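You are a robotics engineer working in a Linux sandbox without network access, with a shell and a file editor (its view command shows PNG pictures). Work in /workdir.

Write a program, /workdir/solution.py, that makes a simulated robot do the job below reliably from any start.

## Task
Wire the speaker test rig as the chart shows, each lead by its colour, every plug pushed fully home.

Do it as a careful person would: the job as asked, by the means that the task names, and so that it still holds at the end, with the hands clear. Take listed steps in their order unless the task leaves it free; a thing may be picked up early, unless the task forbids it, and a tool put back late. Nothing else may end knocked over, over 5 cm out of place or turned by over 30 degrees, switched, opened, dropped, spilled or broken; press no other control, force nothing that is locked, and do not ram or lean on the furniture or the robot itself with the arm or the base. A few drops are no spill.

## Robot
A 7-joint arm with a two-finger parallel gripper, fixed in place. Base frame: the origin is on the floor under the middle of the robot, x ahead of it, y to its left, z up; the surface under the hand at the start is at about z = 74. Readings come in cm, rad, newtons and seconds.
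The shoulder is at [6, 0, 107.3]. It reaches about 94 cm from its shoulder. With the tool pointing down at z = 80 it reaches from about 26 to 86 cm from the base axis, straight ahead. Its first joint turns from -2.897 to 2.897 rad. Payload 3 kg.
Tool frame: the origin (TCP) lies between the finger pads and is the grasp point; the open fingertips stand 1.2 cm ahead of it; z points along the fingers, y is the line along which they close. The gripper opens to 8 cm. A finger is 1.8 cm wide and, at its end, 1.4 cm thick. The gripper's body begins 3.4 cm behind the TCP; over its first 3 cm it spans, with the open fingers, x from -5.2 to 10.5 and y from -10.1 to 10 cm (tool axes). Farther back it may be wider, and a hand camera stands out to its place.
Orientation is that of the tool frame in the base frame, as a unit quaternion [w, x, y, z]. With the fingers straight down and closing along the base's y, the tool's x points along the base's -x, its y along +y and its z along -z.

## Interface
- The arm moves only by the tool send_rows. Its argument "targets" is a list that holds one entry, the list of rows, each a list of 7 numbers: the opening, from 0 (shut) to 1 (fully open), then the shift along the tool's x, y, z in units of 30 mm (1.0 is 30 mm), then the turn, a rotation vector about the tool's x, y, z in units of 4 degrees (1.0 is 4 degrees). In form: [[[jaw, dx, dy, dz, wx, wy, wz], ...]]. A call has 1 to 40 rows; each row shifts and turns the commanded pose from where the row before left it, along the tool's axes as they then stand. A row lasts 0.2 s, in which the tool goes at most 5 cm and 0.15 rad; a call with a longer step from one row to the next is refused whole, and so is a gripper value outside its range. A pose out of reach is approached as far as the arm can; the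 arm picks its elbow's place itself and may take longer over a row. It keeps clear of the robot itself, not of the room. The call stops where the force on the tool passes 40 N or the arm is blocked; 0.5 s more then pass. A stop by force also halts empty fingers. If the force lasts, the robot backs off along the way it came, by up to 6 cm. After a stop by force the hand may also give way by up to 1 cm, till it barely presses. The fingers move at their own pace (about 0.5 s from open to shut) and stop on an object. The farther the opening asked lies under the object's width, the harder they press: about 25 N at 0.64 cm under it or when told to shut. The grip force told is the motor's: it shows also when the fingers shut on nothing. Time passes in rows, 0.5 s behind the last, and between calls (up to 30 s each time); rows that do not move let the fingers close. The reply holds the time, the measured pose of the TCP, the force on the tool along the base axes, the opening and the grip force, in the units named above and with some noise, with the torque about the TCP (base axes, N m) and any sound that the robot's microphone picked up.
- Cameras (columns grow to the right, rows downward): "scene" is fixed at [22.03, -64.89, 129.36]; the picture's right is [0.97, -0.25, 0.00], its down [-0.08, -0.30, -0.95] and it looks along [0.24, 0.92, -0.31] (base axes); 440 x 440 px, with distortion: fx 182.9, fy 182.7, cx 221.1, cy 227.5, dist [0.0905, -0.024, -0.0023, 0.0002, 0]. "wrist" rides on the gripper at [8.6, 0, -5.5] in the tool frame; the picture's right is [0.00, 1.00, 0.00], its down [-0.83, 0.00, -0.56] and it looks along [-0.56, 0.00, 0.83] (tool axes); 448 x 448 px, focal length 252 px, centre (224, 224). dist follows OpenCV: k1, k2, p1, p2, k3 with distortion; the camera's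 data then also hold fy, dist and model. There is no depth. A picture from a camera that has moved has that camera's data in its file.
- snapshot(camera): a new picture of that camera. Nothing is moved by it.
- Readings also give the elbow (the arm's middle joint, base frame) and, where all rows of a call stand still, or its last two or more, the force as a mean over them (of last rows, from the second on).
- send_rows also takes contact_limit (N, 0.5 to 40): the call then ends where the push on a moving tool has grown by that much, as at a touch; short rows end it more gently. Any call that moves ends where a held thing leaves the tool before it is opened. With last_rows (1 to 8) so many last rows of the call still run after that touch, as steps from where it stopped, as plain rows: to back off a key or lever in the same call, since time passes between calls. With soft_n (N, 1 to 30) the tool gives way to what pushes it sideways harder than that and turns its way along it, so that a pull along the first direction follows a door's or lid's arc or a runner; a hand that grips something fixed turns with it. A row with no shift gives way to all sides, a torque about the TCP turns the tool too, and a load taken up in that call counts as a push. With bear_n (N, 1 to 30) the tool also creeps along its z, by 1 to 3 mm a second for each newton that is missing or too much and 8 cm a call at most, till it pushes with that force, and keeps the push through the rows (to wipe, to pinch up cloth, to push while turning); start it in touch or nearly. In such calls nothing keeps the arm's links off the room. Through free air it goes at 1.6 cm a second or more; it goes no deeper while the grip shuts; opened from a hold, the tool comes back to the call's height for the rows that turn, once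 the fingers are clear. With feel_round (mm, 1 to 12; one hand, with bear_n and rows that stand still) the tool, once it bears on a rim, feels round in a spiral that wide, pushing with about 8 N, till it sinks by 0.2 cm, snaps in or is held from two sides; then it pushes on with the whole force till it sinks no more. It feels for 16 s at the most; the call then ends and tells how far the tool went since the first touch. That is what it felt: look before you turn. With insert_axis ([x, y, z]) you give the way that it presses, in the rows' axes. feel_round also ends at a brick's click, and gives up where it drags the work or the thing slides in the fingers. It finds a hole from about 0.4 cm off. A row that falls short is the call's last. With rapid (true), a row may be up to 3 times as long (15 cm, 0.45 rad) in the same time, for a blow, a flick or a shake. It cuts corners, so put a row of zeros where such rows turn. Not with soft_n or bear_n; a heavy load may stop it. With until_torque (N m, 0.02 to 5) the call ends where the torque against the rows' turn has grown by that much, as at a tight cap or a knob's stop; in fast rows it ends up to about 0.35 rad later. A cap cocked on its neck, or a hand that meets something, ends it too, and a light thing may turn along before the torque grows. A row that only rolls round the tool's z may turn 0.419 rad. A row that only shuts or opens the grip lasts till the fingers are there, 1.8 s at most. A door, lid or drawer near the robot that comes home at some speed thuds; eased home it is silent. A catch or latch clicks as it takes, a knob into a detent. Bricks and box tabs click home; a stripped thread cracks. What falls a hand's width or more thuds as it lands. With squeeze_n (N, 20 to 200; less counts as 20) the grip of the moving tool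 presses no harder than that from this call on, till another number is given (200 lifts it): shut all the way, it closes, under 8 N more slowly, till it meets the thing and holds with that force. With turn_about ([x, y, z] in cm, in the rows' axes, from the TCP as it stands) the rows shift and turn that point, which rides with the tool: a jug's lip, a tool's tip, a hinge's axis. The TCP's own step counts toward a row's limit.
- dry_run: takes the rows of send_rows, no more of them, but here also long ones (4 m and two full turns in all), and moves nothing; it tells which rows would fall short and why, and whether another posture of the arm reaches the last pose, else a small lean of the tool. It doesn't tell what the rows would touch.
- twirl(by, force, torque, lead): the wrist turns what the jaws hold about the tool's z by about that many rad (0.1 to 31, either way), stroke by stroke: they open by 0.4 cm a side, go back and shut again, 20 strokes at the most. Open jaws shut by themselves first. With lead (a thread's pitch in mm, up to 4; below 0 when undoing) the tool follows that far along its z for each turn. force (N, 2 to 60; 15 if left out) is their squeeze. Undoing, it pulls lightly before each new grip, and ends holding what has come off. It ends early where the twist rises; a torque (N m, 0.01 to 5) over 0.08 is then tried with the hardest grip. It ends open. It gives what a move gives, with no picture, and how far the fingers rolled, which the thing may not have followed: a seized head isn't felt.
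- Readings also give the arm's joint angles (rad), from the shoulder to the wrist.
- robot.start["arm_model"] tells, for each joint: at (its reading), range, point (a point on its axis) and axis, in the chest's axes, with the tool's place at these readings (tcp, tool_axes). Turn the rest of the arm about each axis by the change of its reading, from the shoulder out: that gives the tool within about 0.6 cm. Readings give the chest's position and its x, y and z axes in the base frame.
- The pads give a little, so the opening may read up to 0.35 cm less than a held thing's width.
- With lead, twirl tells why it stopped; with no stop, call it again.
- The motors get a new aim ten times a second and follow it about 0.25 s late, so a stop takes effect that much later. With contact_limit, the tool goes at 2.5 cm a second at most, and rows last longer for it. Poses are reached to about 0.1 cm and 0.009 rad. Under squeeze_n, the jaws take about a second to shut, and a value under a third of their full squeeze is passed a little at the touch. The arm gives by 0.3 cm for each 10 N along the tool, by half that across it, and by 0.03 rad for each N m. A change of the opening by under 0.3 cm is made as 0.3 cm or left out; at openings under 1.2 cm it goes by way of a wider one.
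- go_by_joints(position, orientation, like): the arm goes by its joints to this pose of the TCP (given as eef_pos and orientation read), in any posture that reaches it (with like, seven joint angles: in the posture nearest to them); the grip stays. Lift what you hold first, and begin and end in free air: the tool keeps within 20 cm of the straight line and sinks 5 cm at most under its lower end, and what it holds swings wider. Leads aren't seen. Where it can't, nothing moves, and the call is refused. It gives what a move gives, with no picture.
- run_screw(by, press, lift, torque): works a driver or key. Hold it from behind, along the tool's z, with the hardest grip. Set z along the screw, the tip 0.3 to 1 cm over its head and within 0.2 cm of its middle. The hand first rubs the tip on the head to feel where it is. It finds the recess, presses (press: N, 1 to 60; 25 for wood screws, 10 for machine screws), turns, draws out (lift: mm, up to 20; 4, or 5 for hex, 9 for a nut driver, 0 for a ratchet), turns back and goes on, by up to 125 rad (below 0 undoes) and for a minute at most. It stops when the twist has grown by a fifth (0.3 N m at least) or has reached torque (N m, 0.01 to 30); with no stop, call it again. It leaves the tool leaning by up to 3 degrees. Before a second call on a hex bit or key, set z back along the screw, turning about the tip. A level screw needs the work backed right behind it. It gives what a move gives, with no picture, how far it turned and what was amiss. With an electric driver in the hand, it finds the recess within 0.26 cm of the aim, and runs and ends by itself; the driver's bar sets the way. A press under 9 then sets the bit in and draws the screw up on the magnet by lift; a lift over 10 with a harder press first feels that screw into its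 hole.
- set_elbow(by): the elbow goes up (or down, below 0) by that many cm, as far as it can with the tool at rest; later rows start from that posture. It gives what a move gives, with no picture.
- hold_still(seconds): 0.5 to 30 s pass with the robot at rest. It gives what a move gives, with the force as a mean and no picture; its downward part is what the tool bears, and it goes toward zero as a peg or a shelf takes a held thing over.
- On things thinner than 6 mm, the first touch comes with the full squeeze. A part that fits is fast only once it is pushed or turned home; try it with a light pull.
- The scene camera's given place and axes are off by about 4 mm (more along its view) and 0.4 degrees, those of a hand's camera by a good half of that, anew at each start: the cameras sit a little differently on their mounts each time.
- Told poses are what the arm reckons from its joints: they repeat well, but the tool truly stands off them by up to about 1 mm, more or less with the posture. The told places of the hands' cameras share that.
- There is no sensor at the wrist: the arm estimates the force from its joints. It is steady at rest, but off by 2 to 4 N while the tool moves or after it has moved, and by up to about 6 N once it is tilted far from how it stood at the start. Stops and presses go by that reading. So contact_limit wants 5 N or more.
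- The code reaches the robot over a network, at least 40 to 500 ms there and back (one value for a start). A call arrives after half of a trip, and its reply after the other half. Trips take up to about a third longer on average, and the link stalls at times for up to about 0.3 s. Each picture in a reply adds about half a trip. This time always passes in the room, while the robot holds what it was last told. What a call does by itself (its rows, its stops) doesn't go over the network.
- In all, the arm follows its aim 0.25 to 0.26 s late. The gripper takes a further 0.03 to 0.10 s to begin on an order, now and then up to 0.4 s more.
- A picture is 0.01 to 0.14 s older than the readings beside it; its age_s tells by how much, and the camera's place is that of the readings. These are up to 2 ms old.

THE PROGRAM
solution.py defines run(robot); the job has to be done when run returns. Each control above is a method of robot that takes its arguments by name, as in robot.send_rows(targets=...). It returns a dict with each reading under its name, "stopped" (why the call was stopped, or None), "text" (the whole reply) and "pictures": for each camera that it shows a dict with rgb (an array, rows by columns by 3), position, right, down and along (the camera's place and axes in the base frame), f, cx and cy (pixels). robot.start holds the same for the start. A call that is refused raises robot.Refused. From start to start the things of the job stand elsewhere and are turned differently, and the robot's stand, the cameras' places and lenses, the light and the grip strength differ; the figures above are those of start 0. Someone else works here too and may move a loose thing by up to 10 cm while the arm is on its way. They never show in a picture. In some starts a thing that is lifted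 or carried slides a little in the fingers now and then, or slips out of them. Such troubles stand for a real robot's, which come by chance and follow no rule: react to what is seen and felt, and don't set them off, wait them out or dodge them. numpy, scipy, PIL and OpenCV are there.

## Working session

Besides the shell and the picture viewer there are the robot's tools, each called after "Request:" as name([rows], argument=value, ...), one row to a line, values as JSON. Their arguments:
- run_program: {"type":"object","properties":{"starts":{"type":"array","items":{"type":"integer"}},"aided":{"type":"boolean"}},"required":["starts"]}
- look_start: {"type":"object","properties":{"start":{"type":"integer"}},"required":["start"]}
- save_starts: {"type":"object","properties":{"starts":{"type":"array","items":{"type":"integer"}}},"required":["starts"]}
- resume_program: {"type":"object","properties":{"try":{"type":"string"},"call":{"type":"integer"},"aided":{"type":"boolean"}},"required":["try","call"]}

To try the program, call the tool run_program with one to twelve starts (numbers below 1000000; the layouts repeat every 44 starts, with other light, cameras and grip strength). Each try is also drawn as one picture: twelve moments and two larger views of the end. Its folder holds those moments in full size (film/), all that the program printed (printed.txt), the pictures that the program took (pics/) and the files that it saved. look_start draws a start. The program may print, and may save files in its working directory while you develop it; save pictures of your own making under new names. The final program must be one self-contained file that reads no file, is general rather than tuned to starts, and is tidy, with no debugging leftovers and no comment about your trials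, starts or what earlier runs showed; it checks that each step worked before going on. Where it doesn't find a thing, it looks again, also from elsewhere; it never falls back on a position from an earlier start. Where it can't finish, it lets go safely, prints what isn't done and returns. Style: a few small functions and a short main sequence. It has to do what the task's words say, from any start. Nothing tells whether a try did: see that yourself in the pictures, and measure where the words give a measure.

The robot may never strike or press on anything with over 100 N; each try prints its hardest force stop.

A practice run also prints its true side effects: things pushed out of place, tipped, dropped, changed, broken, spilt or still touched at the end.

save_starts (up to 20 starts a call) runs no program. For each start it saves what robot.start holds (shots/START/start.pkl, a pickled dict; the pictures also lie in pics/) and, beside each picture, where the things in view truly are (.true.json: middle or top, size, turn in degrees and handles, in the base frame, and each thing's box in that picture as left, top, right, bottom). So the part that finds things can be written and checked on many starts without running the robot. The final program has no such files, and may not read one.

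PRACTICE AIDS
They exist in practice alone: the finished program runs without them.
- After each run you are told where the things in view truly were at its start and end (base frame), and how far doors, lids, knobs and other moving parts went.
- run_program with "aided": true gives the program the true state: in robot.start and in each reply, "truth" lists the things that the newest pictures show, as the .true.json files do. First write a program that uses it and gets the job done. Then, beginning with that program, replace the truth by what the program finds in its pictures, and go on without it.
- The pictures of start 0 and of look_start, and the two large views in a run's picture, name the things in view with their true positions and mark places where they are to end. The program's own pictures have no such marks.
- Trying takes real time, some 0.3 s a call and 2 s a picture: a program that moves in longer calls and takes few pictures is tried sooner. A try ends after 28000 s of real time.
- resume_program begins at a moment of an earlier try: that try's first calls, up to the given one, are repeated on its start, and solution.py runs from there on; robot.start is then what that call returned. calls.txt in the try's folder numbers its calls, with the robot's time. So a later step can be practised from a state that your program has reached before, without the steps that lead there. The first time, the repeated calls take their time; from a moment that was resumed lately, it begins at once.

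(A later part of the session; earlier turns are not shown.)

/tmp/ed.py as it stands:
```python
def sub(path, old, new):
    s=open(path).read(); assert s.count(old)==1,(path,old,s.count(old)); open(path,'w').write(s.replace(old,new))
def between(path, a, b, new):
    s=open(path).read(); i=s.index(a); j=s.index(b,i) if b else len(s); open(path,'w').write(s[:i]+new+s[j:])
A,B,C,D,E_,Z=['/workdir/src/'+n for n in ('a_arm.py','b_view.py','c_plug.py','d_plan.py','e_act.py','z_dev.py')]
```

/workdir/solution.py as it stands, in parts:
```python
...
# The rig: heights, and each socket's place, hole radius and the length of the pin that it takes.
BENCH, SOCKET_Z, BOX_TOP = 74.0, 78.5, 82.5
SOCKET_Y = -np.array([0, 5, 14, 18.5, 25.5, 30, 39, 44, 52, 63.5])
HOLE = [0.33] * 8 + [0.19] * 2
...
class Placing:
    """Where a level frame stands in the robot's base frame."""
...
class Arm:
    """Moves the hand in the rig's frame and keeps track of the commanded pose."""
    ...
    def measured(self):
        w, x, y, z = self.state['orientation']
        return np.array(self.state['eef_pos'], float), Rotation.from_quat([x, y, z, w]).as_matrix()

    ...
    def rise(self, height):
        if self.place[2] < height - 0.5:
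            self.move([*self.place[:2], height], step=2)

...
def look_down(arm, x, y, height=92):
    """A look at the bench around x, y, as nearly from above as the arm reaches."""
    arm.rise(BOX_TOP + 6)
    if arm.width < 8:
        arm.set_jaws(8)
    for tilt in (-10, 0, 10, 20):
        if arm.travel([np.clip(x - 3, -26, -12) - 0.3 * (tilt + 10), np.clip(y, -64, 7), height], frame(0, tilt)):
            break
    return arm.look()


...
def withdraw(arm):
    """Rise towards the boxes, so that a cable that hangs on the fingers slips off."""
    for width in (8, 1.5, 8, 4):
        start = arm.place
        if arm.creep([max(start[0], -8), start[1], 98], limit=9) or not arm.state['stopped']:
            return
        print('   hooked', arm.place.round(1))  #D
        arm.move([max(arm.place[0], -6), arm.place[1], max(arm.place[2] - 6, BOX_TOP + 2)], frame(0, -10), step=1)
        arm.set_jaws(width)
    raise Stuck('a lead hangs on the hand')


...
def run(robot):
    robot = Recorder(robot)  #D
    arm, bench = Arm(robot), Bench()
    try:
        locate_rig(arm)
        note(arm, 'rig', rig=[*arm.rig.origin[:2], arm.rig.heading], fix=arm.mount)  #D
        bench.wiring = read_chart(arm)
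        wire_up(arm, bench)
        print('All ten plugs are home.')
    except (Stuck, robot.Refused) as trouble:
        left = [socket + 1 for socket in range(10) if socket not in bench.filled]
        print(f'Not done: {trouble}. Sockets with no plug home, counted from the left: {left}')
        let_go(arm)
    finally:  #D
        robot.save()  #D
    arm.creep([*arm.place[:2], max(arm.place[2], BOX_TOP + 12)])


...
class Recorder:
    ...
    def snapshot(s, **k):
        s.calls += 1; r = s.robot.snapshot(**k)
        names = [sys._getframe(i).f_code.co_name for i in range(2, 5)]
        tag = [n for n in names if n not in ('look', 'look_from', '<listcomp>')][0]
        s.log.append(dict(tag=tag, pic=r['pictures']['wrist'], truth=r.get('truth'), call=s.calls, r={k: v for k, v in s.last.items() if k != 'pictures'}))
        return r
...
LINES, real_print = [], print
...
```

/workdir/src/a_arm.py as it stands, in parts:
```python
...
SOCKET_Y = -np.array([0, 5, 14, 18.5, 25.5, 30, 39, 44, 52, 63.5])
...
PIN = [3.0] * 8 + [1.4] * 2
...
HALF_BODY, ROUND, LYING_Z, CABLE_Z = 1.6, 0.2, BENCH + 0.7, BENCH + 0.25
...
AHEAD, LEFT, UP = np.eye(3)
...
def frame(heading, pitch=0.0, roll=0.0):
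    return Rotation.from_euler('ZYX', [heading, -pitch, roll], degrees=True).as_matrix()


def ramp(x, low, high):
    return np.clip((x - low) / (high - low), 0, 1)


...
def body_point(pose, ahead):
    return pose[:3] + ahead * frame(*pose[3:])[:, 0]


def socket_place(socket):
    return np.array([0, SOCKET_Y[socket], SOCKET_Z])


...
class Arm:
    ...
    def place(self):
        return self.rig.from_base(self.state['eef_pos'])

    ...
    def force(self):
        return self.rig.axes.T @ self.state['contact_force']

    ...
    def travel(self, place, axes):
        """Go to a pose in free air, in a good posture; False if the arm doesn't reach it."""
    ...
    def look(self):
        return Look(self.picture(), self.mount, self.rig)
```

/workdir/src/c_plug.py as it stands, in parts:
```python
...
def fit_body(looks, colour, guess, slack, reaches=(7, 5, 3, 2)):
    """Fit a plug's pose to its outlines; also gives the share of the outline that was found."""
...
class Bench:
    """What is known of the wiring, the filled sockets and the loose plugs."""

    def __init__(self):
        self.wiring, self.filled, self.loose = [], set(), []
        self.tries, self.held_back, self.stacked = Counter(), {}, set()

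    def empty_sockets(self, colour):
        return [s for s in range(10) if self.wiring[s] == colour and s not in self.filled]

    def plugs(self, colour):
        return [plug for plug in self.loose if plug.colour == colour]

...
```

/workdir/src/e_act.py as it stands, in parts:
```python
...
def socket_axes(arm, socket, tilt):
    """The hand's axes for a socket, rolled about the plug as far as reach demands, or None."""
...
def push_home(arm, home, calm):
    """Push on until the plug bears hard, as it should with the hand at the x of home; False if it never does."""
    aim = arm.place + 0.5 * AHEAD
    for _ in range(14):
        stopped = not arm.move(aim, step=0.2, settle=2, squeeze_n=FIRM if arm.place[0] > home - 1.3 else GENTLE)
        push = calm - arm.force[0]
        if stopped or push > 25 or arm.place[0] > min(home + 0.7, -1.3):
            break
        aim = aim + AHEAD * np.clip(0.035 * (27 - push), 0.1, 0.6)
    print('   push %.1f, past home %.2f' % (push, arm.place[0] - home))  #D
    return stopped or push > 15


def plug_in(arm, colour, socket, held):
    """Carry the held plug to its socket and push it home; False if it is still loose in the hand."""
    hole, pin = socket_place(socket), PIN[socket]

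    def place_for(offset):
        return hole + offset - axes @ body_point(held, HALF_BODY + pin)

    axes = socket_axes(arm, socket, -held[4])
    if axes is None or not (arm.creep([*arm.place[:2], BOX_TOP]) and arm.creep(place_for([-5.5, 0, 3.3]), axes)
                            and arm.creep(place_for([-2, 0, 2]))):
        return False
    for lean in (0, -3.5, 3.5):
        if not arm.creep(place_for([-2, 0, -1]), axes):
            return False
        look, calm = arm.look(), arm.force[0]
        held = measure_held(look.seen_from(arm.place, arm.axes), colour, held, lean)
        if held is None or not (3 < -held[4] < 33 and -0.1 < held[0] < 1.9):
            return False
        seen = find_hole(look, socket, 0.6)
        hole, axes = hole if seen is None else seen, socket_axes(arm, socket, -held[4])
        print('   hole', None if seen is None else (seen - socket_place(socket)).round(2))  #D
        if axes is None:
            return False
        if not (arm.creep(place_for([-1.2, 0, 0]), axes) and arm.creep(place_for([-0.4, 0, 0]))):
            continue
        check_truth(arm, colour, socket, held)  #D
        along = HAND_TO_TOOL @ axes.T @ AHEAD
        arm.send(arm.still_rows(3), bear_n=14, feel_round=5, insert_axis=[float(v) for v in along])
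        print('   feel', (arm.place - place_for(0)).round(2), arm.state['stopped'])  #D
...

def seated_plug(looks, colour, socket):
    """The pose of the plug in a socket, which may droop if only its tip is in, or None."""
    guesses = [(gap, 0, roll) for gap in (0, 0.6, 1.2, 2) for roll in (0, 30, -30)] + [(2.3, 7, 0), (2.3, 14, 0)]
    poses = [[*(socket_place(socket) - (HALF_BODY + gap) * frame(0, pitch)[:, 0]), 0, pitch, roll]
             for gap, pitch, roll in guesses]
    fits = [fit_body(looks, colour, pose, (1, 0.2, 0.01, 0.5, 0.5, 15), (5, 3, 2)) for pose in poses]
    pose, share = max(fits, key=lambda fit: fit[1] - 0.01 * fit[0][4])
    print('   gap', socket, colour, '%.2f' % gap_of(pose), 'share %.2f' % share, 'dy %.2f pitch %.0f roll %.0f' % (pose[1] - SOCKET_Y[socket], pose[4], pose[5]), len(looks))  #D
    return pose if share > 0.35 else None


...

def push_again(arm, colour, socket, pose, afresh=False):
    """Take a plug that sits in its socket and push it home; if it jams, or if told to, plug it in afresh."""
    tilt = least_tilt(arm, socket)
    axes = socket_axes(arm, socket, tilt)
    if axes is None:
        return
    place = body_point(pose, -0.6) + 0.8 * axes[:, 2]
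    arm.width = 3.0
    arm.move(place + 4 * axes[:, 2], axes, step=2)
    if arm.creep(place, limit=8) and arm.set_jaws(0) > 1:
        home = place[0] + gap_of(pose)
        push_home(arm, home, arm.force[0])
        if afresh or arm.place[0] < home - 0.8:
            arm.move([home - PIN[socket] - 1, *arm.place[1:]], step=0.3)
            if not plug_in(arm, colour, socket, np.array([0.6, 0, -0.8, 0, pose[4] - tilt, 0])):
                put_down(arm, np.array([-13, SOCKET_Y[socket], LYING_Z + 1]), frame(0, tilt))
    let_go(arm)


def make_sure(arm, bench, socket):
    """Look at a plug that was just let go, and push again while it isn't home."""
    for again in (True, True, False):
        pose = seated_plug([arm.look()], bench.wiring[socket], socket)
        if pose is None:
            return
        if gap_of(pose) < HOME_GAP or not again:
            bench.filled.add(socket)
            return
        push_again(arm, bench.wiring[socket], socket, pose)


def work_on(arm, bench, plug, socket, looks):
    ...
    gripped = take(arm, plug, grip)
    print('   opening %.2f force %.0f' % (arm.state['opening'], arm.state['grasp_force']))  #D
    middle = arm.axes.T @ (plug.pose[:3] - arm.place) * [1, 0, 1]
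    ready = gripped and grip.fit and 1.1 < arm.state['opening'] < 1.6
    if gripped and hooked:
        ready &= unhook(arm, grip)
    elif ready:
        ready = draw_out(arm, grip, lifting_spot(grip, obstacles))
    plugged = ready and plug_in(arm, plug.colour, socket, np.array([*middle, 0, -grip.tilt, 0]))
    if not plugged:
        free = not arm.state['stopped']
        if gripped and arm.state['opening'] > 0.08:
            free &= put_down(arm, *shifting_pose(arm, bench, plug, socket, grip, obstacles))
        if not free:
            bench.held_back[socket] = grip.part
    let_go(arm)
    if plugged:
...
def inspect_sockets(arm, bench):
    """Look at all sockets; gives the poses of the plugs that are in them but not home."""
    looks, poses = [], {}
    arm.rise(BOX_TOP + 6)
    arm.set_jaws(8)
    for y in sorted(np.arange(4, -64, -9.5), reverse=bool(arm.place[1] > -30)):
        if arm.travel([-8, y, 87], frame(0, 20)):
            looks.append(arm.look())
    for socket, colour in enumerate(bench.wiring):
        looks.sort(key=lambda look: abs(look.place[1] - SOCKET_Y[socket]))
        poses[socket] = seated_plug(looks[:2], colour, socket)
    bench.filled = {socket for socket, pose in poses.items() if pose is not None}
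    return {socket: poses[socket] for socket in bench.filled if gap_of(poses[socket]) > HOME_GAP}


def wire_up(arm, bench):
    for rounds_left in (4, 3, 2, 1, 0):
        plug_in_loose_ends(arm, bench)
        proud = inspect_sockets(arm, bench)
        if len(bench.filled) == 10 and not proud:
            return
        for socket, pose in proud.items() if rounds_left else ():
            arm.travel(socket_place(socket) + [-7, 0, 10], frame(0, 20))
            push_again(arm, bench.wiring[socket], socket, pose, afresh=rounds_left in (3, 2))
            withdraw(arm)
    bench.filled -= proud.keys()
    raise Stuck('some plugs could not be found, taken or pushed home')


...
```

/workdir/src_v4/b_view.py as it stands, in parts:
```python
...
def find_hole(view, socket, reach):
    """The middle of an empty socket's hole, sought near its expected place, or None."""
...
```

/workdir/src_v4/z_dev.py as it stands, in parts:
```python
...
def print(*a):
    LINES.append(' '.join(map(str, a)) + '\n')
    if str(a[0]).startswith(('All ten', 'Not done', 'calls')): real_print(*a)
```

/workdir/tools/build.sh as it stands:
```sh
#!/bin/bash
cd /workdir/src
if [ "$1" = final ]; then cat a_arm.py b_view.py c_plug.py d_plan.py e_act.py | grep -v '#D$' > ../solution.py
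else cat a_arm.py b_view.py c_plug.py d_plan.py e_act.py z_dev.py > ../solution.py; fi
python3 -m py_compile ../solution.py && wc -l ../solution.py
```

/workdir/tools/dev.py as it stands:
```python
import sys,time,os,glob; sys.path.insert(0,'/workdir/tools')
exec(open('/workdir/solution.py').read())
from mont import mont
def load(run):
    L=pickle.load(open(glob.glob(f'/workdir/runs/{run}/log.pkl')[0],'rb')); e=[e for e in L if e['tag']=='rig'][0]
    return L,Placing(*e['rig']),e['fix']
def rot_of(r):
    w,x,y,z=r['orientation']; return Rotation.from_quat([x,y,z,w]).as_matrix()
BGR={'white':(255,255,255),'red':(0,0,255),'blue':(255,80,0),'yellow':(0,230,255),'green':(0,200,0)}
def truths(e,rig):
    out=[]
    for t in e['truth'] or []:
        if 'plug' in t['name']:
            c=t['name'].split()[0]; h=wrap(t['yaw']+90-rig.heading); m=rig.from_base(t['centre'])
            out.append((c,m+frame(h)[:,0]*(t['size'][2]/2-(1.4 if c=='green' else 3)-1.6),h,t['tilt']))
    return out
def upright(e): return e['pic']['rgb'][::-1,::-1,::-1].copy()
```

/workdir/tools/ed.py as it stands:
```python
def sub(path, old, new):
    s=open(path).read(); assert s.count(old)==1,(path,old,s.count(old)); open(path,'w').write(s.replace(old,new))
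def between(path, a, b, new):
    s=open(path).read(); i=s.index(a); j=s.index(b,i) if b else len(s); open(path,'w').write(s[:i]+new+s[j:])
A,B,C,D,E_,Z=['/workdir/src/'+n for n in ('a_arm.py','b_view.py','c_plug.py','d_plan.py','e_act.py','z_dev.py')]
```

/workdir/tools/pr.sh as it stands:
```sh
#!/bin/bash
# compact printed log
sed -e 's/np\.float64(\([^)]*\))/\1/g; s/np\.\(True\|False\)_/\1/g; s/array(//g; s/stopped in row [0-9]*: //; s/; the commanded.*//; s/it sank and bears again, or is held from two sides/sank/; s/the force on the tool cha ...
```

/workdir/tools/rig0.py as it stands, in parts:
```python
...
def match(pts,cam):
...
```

```bash
cd /workdir && sed -n '555,566p;683,690p' runs/033_start58/calls.txt | cut -c1-330; python3 - <<'EOF'
import glob,re
for d in sorted(glob.glob('runs/03[123]*')):
    try: T=open(d+'/log.txt').read()
    except: continue
    for b in re.split(r'(?m)^== ',T)[1:]:
        L=[l for l in b.split('\n') if re.match(r'\s+(gap|push|hole)',l) and not l.endswith(' 2')]
        g=[l for l in L if 'gap' in l]
        if len(g)>1:
            s=b.split()[2]
            fin=[l.split()[3] for l in T.split('\n') if re.match(r'\s+gap %s .* 2$'%s,l)]
            print(d[5:],b.split()[1],s,'|'.join(' '.join(l.split()[3:4]) if 'gap' in l else re.sub(r'\s+',' ',l.replace('past home','ph').replace('hole','')) for l in L),'final',fin)
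EOF
```

```text
555 859.8 s go_by_joints
556 859.9 s snapshot
557 861.2 s go_by_joints
558 861.4 s snapshot
559 862.6 s go_by_joints
560 862.7 s snapshot
561 866.3 s go_by_joints
562 866.4 s dry_run
563 873.8 s send_rows
564 876.9 s send_rows
565 878.3 s send_rows
566 879.8 s send_rows
683 1041.4 s snapshot
684 1042.6 s go_by_joints
685 1042.7 s snapshot
686 1046.3 s go_by_joints
687 1046.4 s dry_run
688 1052.8 s send_rows
689 1056.0 s send_rows
690 1057.3 s send_rows
031_start44 green 8  [ 0. -0.01 0.01]| push 26.7, ph 0.34|0.30| push 26.4, ph -0.31|0.38| push 25.5, ph -0.34|0.06 final ['0.11']
031_start51 blue 6  [0. 0.01 0.01]| push 25.7, ph -0.86|1.15| push 28.3, ph -0.11|0.22 final ['0.09']
031_start51 yellow 5  [ 0. 0.03 -0.01]| push 27.1, ph -0.92|1.18| push 28.5, ph -0.11|0.13 final ['0.07']
031_start68 green 9  [ 0. 0. -0.]| push 25.9, ph -0.29|0.58| push 25.4, ph -0.18|0.18 final ['0.13']
031_start86 red 1  [ 0. -0.01 0.02]| push 25.4, ph -0.85|1.10| push 27.9, ph -0.06|0.11 final ['0.09']
031_start86 green 9  [ 0. -0.02 -0. ]| push 27.3, ph 0.13|0.35| push 27.5, ph -0.33|0.19 final ['0.13']
031_start89 blue 6  [0. 0. 0.03]| push 25.7, ph 0.13|0.35| push 26.8, ph -0.29|0.17 final ['0.08', '0.10', '0.09', '0.14', '0.12']
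032_start130 green 8  [ 0. -0.04 0.02]| push 25.1, ph 0.08|0.37| push 27.2, ph -0.31|0.22 final ['0.04']
032_start133 green 8  [ 0. -0.01 0.05]| push 26.0, ph -0.47|0.81| push 25.5, ph -0.55|0.49| push 26.0, ph -0.09|0.16 final ['0.09']
032_start143 yellow 7  [ 0. -0.01 0.01]| push 25.4, ph -0.90|1.13| push 28.1, ph -0.08|0.14 final ['0.07']
032_start157 blue 6  [ 0. -0.01 -0. ]| push 25.5, ph 0.15|0.32| push 26.1, ph -0.33|0.10 final ['0.02']
032_start157 green 8  [ 0. -0.02 -0.01]| push 25.5, ph 0.13|0.33| push 27.4, ph -0.25|0.11 final ['0.11']
032_start157 green 9  [ 0. -0.03 0. ]| push 26.4, ph 0.25|0.33| push 27.4, ph -0.34|0.23 final ['0.14']
032_start47 blue 4  [ 0. 0.02 -0. ]| push 25.2, ph -1.03|1.27| push 26.4, ph -0.01|0.20 final ['0.10']
032_start72 red 1  [0. 0.03 0.02]| push 26.9, ph 0.24|0.30| push 27.3, ph -0.19|0.06 final ['0.07']
032_start95 red 1  [ 0. -0.04 0.03]| push 25.7, ph 0.18|0.30| push 27.2, ph -0.29|0.20 final ['0.09']
033_start105 green 9  [ 0. -0.01 -0. ]| push 25.9, ph 0.20|0.34| push 27.2, ph -0.37|0.04 final ['0.06']
033_start57 green 8  [ 0. -0.04 -0.01]| push 28.1, ph 0.13|0.30| push 27.5, ph -0.26|0.18 final ['0.12']
033_start58 blue 4  [ 0. -0.08 -0.1 ]| push 25.9, ph 0.26|0.31| push 25.7, ph -0.31|0.35| push 26.1, ph -0.29|0.18 final ['0.14', '0.12', '0.08', '0.10', '0.15']
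033_start58 blue 6  [ 0. -0.1 -0.1]| push 25.3, ph 0.19|0.29| push 25.6, ph 0.20|0.24 final ['0.13', '0.19', '0.17', '0.14', '0.16']
033_start58 green 9  [ 0. -0.01 -0.09]| push 25.4, ph -0.14|0.88| push 26.3, ph -0.30|0.35| push 26.3, ph -0.29|0.27 final ['0.32', '0.30', '1.03', '0.32', '0.31']
033_start58 green 9  [ 0. -0.02 -0.18]| push 25.2, ph -0.22|0.65| push 25.6, ph -0.08|0.40| push 25.9, ph -0.29|0.47| push 26.3, ph -0.39 final ['0.32', '0.30', '1.03', '0.32', '0.31']
033_start59 green 9  [0. 0.04 0.02]| push 27.3, ph -0.16|0.54| push 28.3, ph 0.01|0.05 final ['0.06']
033_start60 white 2  [ 0. 0.01 -0.02]| push 25.4, ph -1.16|1.35| push 27.2, ph -0.13|0.17 final ['0.15']
033_start60 yellow 7  [ 0. -0.01 -0.04]| push 26.1, ph -1.14|1.55| push 25.6, ph -1.25| [ 0. 0. -0.05]| push 26.3, ph 0.03|0.22 final ['0.11']
033_start60 yellow 5  [ 0. 0. -0.04]| push 26.7, ph -1.08|1.42| push 29.0, ph -0.17|0.26 final ['0.17']
033_start60 blue 6  [ 0. 0.01 -0.01]| push 25.3, ph -0.96|1.38| push 28.8, ph -0.21|0.20 final ['0.19']
```

```bash
cd /workdir && python3 - <<'EOF'
import glob,re,numpy as np
R=[]
for d in sorted(glob.glob('runs/03[123]*')):
    try: T=open(d+'/log.txt').read()
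    except: continue
    for b in re.split(r'(?m)^== ',T)[1:]:
        h=re.findall(r'hole \[(.*)\]',b); s=int(b.split()[2])
        g=[float(l.split()[3]) for l in b.split('\n') if re.match(r'\s+gap .* 1$',l)]
        fin=[float(l.split()[3]) for l in T.split('\n') if re.match(r'\s+gap %s .* 2$'%s,l)]
        if h and g and fin: R.append([s,*map(float,h[-1].split()[1:]),g[-1],fin[0],int(d.split('start')[1])])
R=np.array(R); print(len(R)); np.set_printoptions(precision=3,suppress=True,linewidth=150)
print('std',R[:,1:5].std(0),'mean',R[:,1:5].mean(0))
for k,n in((3,'imm'),(4,'final')):
    print(n,np.polyfit(R[:,2],R[:,k],1),np.corrcoef(R[:,2],R[:,k])[0,1])
for s in range(10): m=R[:,0]==s; print(s,R[m,1:5].mean(0),R[m,1:5].std(0),R[m,4].max())
print(R[R[:,5]==58]); print(R[R[:,4]>0.19])
EOF
bash tools/pr.sh 033_start58 | head -5
```

```text
360
std [0.022 0.026 0.075 0.047] mean [-0.002  0.008  0.079  0.072]
imm [-1.247  0.088] -0.43692930126716617
final [-0.664  0.077] -0.3724323440470088
0 [-0.001  0.     0.035  0.056] [0.023 0.019 0.046 0.034] 0.11
1 [-0.001  0.009  0.09   0.065] [0.022 0.021 0.071 0.037] 0.14
2 [-0.001  0.008  0.027  0.077] [0.022 0.017 0.043 0.04 ] 0.19
3 [0.001 0.011 0.082 0.069] [0.023 0.018 0.055 0.038] 0.16
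4 [0.    0.009 0.089 0.076] [0.024 0.027 0.063 0.035] 0.14
5 [-0.002  0.009  0.08   0.07 ] [0.02  0.022 0.082 0.035] 0.17
6 [-0.006  0.009  0.095  0.06 ] [0.026 0.033 0.073 0.044] 0.19
7 [-0.003  0.01   0.098  0.086] [0.024 0.02  0.064 0.049] 0.24
8 [-0.003  0.008  0.099  0.075] [0.02  0.024 0.075 0.045] 0.18
9 [-0.006  0.003  0.093  0.088] [0.02  0.046 0.113 0.081] 0.32
[[ 3.   -0.01  0.04  0.06  0.04 58.  ]
 [ 1.   -0.02 -0.04  0.19  0.11 58.  ]
 [ 0.   -0.   -0.    0.02  0.06 58.  ]
 [ 2.   -0.01  0.03 -0.01  0.11 58.  ]
 [ 5.   -0.05 -0.02  0.26  0.13 58.  ]
 [ 4.   -0.08 -0.1   0.18  0.14 58.  ]
 [ 7.   -0.07 -0.01  0.11  0.24 58.  ]
 [ 6.   -0.1  -0.1   0.24  0.13 58.  ]
 [ 9.   -0.01 -0.09  0.27  0.32 58.  ]
 [ 8.   -0.04 -0.04  0.1   0.18 58.  ]
 [ 9.   -0.02 -0.18  0.47  0.32 58.  ]]
[[ 9.    0.   -0.    0.14  0.21 74.  ]
 [ 7.   -0.07 -0.01  0.11  0.24 58.  ]
 [ 9.   -0.01 -0.09  0.27  0.32 58.  ]
 [ 9.   -0.02 -0.18  0.47  0.32 58.  ]]
 lookout 46 25
 lookout 46 0
cal [59.136 0.841 -0.054 0.033 -0.16 0.066 0.001 -0. -0.001] 29 0.15
== 16 red 3 [-5. -2.1 74.6 4.1 2.1 -2.5] cost 0.00 at [-0.5 -0. 1. ] head 4 tilt 15 w 3.0 side 0.0 fit score 4.1
 above [ 0.13 -0.03 -0.02 -0.54 -0.53 0.8 ] 0.84
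```

```bash
cd /workdir && python3 - <<'EOF'
exec(open('tools/ed.py').read())
sub(E_,"""        push = calm - arm.force[0]
        if stopped or push > 25 or arm.place[0] > min(home + 0.7, -1.3):
            break
        aim = aim + AHEAD * np.clip(0.035 * (27 - push), 0.1, 0.6)
""","""        push, enough = calm - arm.force[0], 25 + 6 * ramp(home - arm.place[0], 0, 0.5)
        if stopped or push > enough or arm.place[0] > min(home + 0.7, -1.3):
            break
        aim = aim + AHEAD * np.clip(0.03 * (enough + 2 - push), 0.1, 0.6)
""")
sub(E_,'''def plug_in(arm, colour, socket, held):
    """Carry the held plug to its socket and push it home; False if it is still loose in the hand."""
    hole, pin = socket_place(socket), PIN[socket]

    def place_for(offset):
        return hole + offset - axes @ body_point(held, HALF_BODY + pin)
''','''def plug_in(arm, bench, socket, held):
    """Carry the held plug to its socket and push it home; False if it is still loose in the hand."""
    colour, pin = bench.wiring[socket], PIN[socket]

    def place_for(offset):
        return bench.holes[socket] + offset - axes @ body_point(held, HALF_BODY + pin)
''')
sub(E_,"""        seen = find_hole(look, socket, 0.6)
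        hole, axes = hole if seen is None else seen, socket_axes(arm, socket, -held[4])
""","""        seen, axes = find_hole(look, socket, 0.6), socket_axes(arm, socket, -held[4])
        bench.holes[socket] = socket_place(socket) if seen is None else seen
""")
sub(E_,"def seated_plug(looks, colour, socket):","def seated_plug(looks, bench, socket):")
sub(E_,"""    poses = [[*(socket_place(socket) - (HALF_BODY + gap) * frame(0, pitch)[:, 0]), 0, pitch, roll]
             for gap, pitch, roll in guesses]
    fits = [fit_body(looks, colour, pose, (1, 0.2, 0.01, 0.5, 0.5, 15), (5, 3, 2)) for pose in poses]
""","""    poses = [[*(bench.holes[socket] - (HALF_BODY + gap) * frame(0, pitch)[:, 0]), 0, pitch, roll]
             for gap, pitch, roll in guesses]
    fits = [fit_body(looks, bench.wiring[socket], pose, (1, 0.2, 0.01, 0.5, 0.5, 15), (5, 3, 2)) for pose in poses]
""")
sub(E_,"print('   gap', socket, colour,","print('   gap', socket, bench.wiring[socket],")
sub(E_,"def push_again(arm, colour, socket, pose, afresh=False):","def push_again(arm, bench, socket, pose, afresh=False):")
sub(E_,"if not plug_in(arm, colour, socket, np.array([0.6","if not plug_in(arm, bench, socket, np.array([0.6")
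sub(E_,"pose = seated_plug([arm.look()], bench.wiring[socket], socket)","pose = seated_plug([arm.look()], bench, socket)")
sub(E_,"        push_again(arm, bench.wiring[socket], socket, pose)\n","        push_again(arm, bench, socket, pose)\n")
sub(E_,"plug_in(arm, plug.colour, socket,","plug_in(arm, bench, socket,")
sub(E_,"""    for socket, colour in enumerate(bench.wiring):
        looks.sort(key=lambda look: abs(look.place[1] - SOCKET_Y[socket]))
        poses[socket] = seated_plug(looks[:2], colour, socket)
""","""    for socket in range(10):
        looks.sort(key=lambda look: abs(look.place[1] - SOCKET_Y[socket]))
        poses[socket] = seated_plug(looks[:2], bench, socket)
""")
sub(E_,"""            arm.travel(socket_place(socket) + [-7, 0, 10], frame(0, 20))
            push_again(arm, bench.wiring[socket], socket, pose, afresh=rounds_left in (3, 2))
""","""            arm.travel(socket_place(socket) + [-7, 0, 10], frame(0, 20))
            push_again(arm, bench, socket, pose, afresh=rounds_left in (3, 2))
""")
sub(C,"""        self.wiring, self.filled, self.loose = [], set(), []
""","""        self.wiring, self.filled, self.loose = [], set(), []
        self.holes = [socket_place(socket) for socket in range(10)]
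""")
sub(C,'"""What is known of the wiring, the filled sockets and the loose plugs."""','"""What is known of the wiring, the sockets and the loose plugs."""')
EOF
grep -n "arm.travel" src/*.py
```

```text
src/b_view.py:185:        arm.travel([-14, -9, 100], frame(0))
src/c_plug.py:231:        if arm.travel([np.clip(x - 3, -26, -12) - 0.3 * (tilt + 10), np.clip(y, -64, 7), height], frame(0, tilt)):
src/e_act.py:244:        if arm.travel([-8, y, 87], frame(0, 20)):
src/e_act.py:260:            arm.travel(socket_place(socket) + [-7, 0, 10], frame(0, 20))
```

View /workdir/runs/033_start58/film.png

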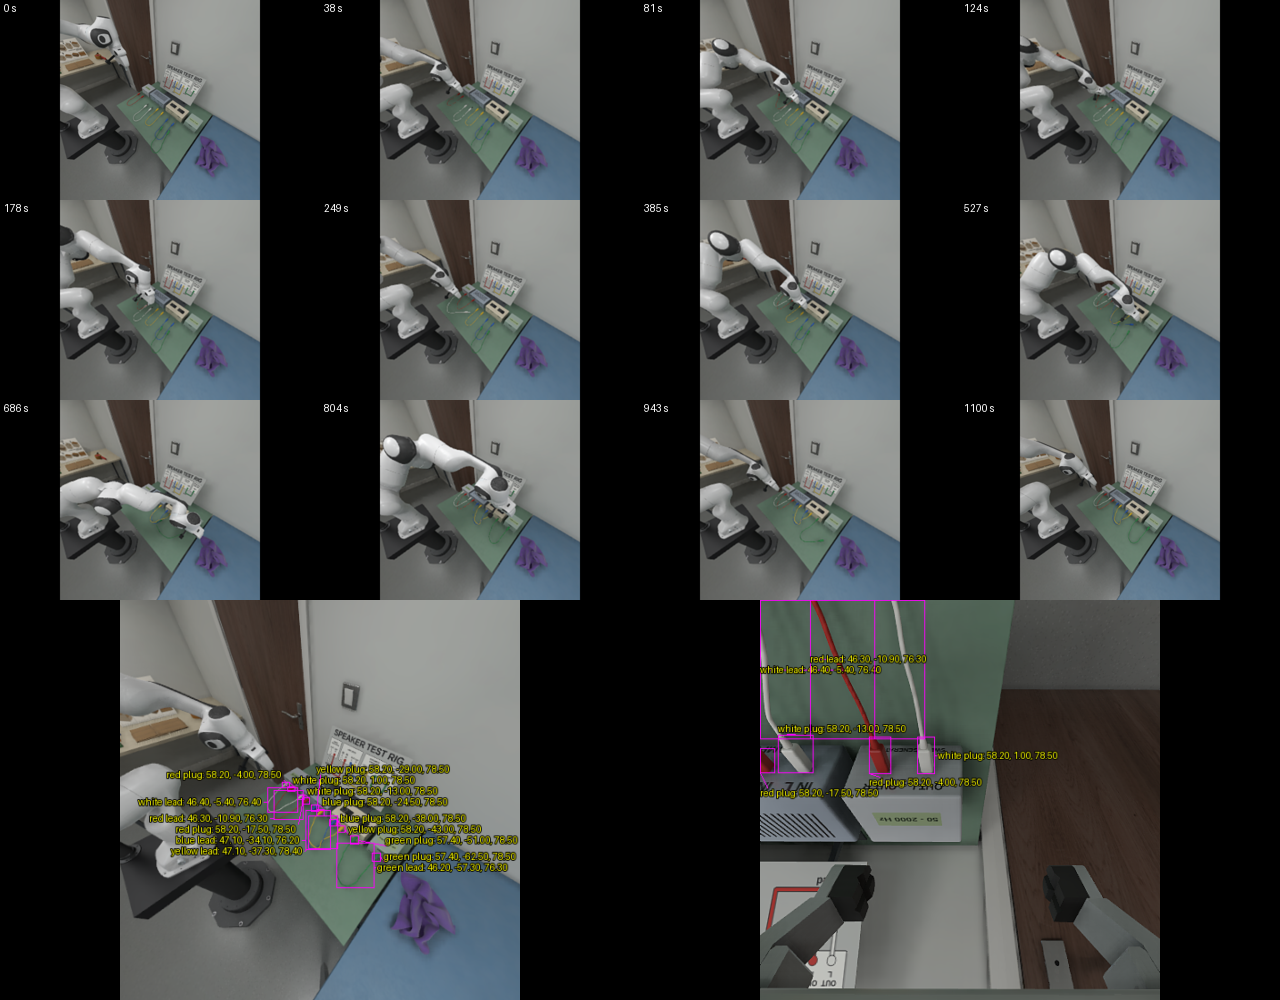

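```bash
cd /workdir && cat tools/res.py && python3 - <<'EOF'
exec(open('tools/ed.py').read())
sub(E_,"""            arm.travel(socket_place(socket) + [-7, 0, 10], frame(0, 20))
""","""            arm.rise(HIGH)
            arm.travel([-9, SOCKET_Y[socket], HIGH], frame(0, 20))
""")
sub(E_,"[max(start[0], -8), start[1], 98]","[max(start[0], -8), start[1], HIGH]")
sub(E_,"max(arm.place[2], BOX_TOP + 12)","max(arm.place[2], HIGH)")
sub(A,"BENCH, SOCKET_Z, BOX_TOP = 74.0, 78.5, 82.5\n","BENCH, SOCKET_Z, BOX_TOP, HIGH = 74.0, 78.5, 82.5, 98.0\n")
sub(C,"    arm.rise(BOX_TOP + 6)\n","    arm.rise(92)\n")
EOF
bash tools/build.sh
cat >> solution.py <<'EOF'

def run(robot):
    arm = Arm(robot)
    arm.rig = Placing(59.136, 0.841, -0.054)
    def say(t): real_print(t, arm.place.round(1), Rotation.from_matrix(arm.axes).as_euler('ZYX', degrees=True).round(0), arm.state['stopped'], np.round(arm.state['contact_force']), np.round(arm.state['joint angles'], 2))
    if 'eef_pos' not in robot.start or True:
        arm.state = robot.hold_still(seconds=0.5); arm.aim = arm.measured()
    say('start')
    arm.travel(socket_place(9) + [-7, 0, 10], frame(0, 20)); say('old'); real_print(arm.state['text'][:600])
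    robot.snapshot(camera='scene'); robot.snapshot(camera='wrist')
    for y0, y1 in ((4, -63.5), (-62.5, 0), (4, -44), (-62.5, -18)):
        arm.rise(HIGH); arm.travel([-8, y0, HIGH], frame(0, 20)); arm.travel([-8, y0, 87], frame(0, 20)); say('at')
        arm.rise(HIGH); arm.travel([-9, y1, HIGH], frame(0, 20)); say('new')
EOF
grep -n "joint angles\|joint_angles" -r tools/*.py src | head -3; python3 -c "
import pickle;L=pickle.load(open('runs/033_start58/log.pkl','rb'));print([k for k in L[0]['r']])"
```

```text
"""res.py RUN filled-digits [snagged digits] [extra code]: append a resume hook to the dev build"""
import subprocess,sys
subprocess.run(['/workdir/tools/build.sh'])
argv=sys.argv
exec(open('/workdir/tools/dev.py').read())
L,rig,fix=load(argv[1])
open('/workdir/solution.py','a').write(f'''
def locate_rig(arm): arm.rig, arm.mount = Placing(*{[float(v) for v in (*rig.origin[:2],rig.heading)]}), np.array({[float(v) for v in fix]}); arm.width = 8
def read_chart(arm): return ['white','red','white','red','blue','yellow','blue','yellow','green','green']
_init = Bench.__init__
def _i(s, w): _init(s, w); s.filled = set(map(int, "{argv[2]}")); s.held_back = {{int(k): "cable" for k in "{argv[3] if len(argv)>3 else ''}"}}
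Bench.__init__ = _i
{argv[4] if len(argv)>4 else ''}
''')
1200 ../solution.py
['stopped', 'text', 'time_s', 'eef_pos', 'orientation', 'contact_force', 'wrist_torque', 'opening', 'grasp_force', 'joint angles', 'elbow', "joints allow a turn about the tool's z of", 'chest position', 'chest axes']
```

Request:
resume_program(try="033_start58", call=560)

```text
start 58: the program ran to its end; ended at 908 s after 21 calls; force stops 1, the hardest at 56 N; side effects: none; picture: runs/034_start58/film.png
truly, at the start (base frame, cm): white lead middle [36.5, -19.7, 74.3]; white plug middle [48.5, -15.1, 74.7], turned -85.0 degrees; white plug middle [49.1, -22.1, 74.7], turned -85.0 degrees; red lead middle [42.2, 1.5, 74.3]; red plug middle [54.3, 5.9, 74.7], turned -86.0 degrees; red plug middle [54.8, -1.1, 74.7], turned -86.0 degrees; blue lead middle [40.5, -47.6, 74.3]; blue plug middle [52.6, -43.3, 74.7], turned -85.0 degrees; blue plug middle [53.1, -50.3, 74.7], turned -90.0 degrees; yellow lead middle [42.3, -32.2, 74.3]; yellow plug middle [54.4, -27.8, 74.7], turned -86.0 degrees; yellow plug middle [54.9, -34.8, 74.7], turned -86.0 degrees; green lead middle [31.9, -51.6, 74.4]; green plug middle [42.3, -45.3, 74.7], turned -74.0 degrees; green plug middle [44.0, -52.2, 74.7], turned -78.0 degrees
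truly, at the end (base frame, cm): white lead middle [46.4, -5.4, 76.4]; white plug middle [58.2, 1.0, 78.5], turned -90.0 degrees; white plug middle [58.2, -13.0, 78.5], turned -90.0 degrees; red lead middle [46.3, -10.9, 76.3]; red plug middle [58.2, -4.0, 78.5], turned -90.0 degrees; red plug middle [58.2, -17.5, 78.5], turned -90.0 degrees; blue lead middle [47.1, -34.1, 76.2]; blue plug middle [58.2, -24.5, 78.5], turned -89.0 degrees; blue plug middle [58.2, -38.0, 78.5], turned -89.0 degrees; yellow lead middle [47.1, -37.3, 78.4]; yellow plug middle [58.2, -29.0, 78.5], turned -89.0 degrees; yellow plug middle [58.2, -43.0, 78.5], turned -90.0 degrees; green lead middle [46.3, -57.6, 76.3]; green plug middle [57.4, -51.0, 78.5], turned -89.0 degrees; green plug middle [57.4, -62.5, 78.5], turned -90.0 degrees
truly, parts that move: door lever turns from 0 (shut) to 40 (open) degrees: -0 at the start, -0 to -0 on the way, -0 at the end
start [-8.  4. 87.] [  0. -20.   0.] None [-1. -2. -0.] [ 1.69  0.7  -1.35  2.59  1.57  0.51 -0.96]
old [-1.1 -3.  83.1] [ -1. -10.   6.] the force on the tool passed its limit at 56 N (the readings are from after the stop); the commanded pose is now the measured one [-4. -0.  0.] [ 1.05  0.66 -1.03  2.31  1.27  0.66 -0.94]
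time_s: 866.2
eef_pos: [57.99, -2.18, 83.1]
orientation: [0.084, 0.006, 0.995, 0.051]
contact_force: [-3.5, -0.1, 0.1]
wrist_torque: [0.18, -0.13, 0.19]
opening: 8.01
grasp_force: 0.1
joint angles: [1.049, 0.661, -1.033, 2.314, 1.272, 0.658, -0.937]
elbow: [23.51, 16.2, 129.61]
chest position: [-0.01, -0.01, 107.3]
chest axes: [[1.0, -0.0001, 0.0001], [0.0001, 1.0, 0.0001], [-0.0001, -0.0001, 1.0]]
stops so far: 1, the hardest at 56 N
stopped: the force on the tool passed its limit at 56 N (the readings are from after the stop); the commanded pose is now the measured one
at [-8.  4. 87.] [  0. -20.  -0.] None [ 0. -1.  0.] [ 1.69  0.7  -1.35  2.59  1.58  0.5  -0.97]
new [ -9.  -63.5  98. ] [ -0. -20.   0.] None [-1. -0. -1.] [-1.15  0.69  0.18  1.37  0.23  0.92 -1.13]
at [ -8.  -62.5  87. ] [ -0. -20.   0.] None [ 0. -0. -3.] [-1.19  0.84  0.28  1.43  0.14  0.71 -1.12]
new [-9.  0. 98.] [ -0. -20.  -0.] None [ 1. -0. -4.] [ 1.97  0.83 -1.87  2.66  1.23  0.79 -0.81]
at [-8.  4. 87.] [  0. -20.  -0.] None [ 0.  0. -1.] [ 1.69  0.7  -1.35  2.59  1.57  0.51 -0.96]
new [ -9. -44.  98.] [  0. -20.   0.] None [ 0. -2. -1.] [ 0.28  0.54 -1.2   2.04  1.03  0.92 -1.49]
at [ -8.  -62.4  87. ] [ -0. -20.  -0.] None [ 0. -1. -0.] [-1.2   0.84  0.28  1.43  0.13  0.71 -1.11]
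new [ -9. -18.  98.] [  0. -20.  -0.] None [ 1. -1. -3.] [ 1.45  0.68 -1.83  2.55  1.22  0.82 -1.24]
```

```bash
cd /workdir && sed -i 's/def _i(s, w): _init(s, w);/def _i(s): _init(s);/' tools/res.py && bash tools/build.sh
```

```text
1200 ../solution.py
```

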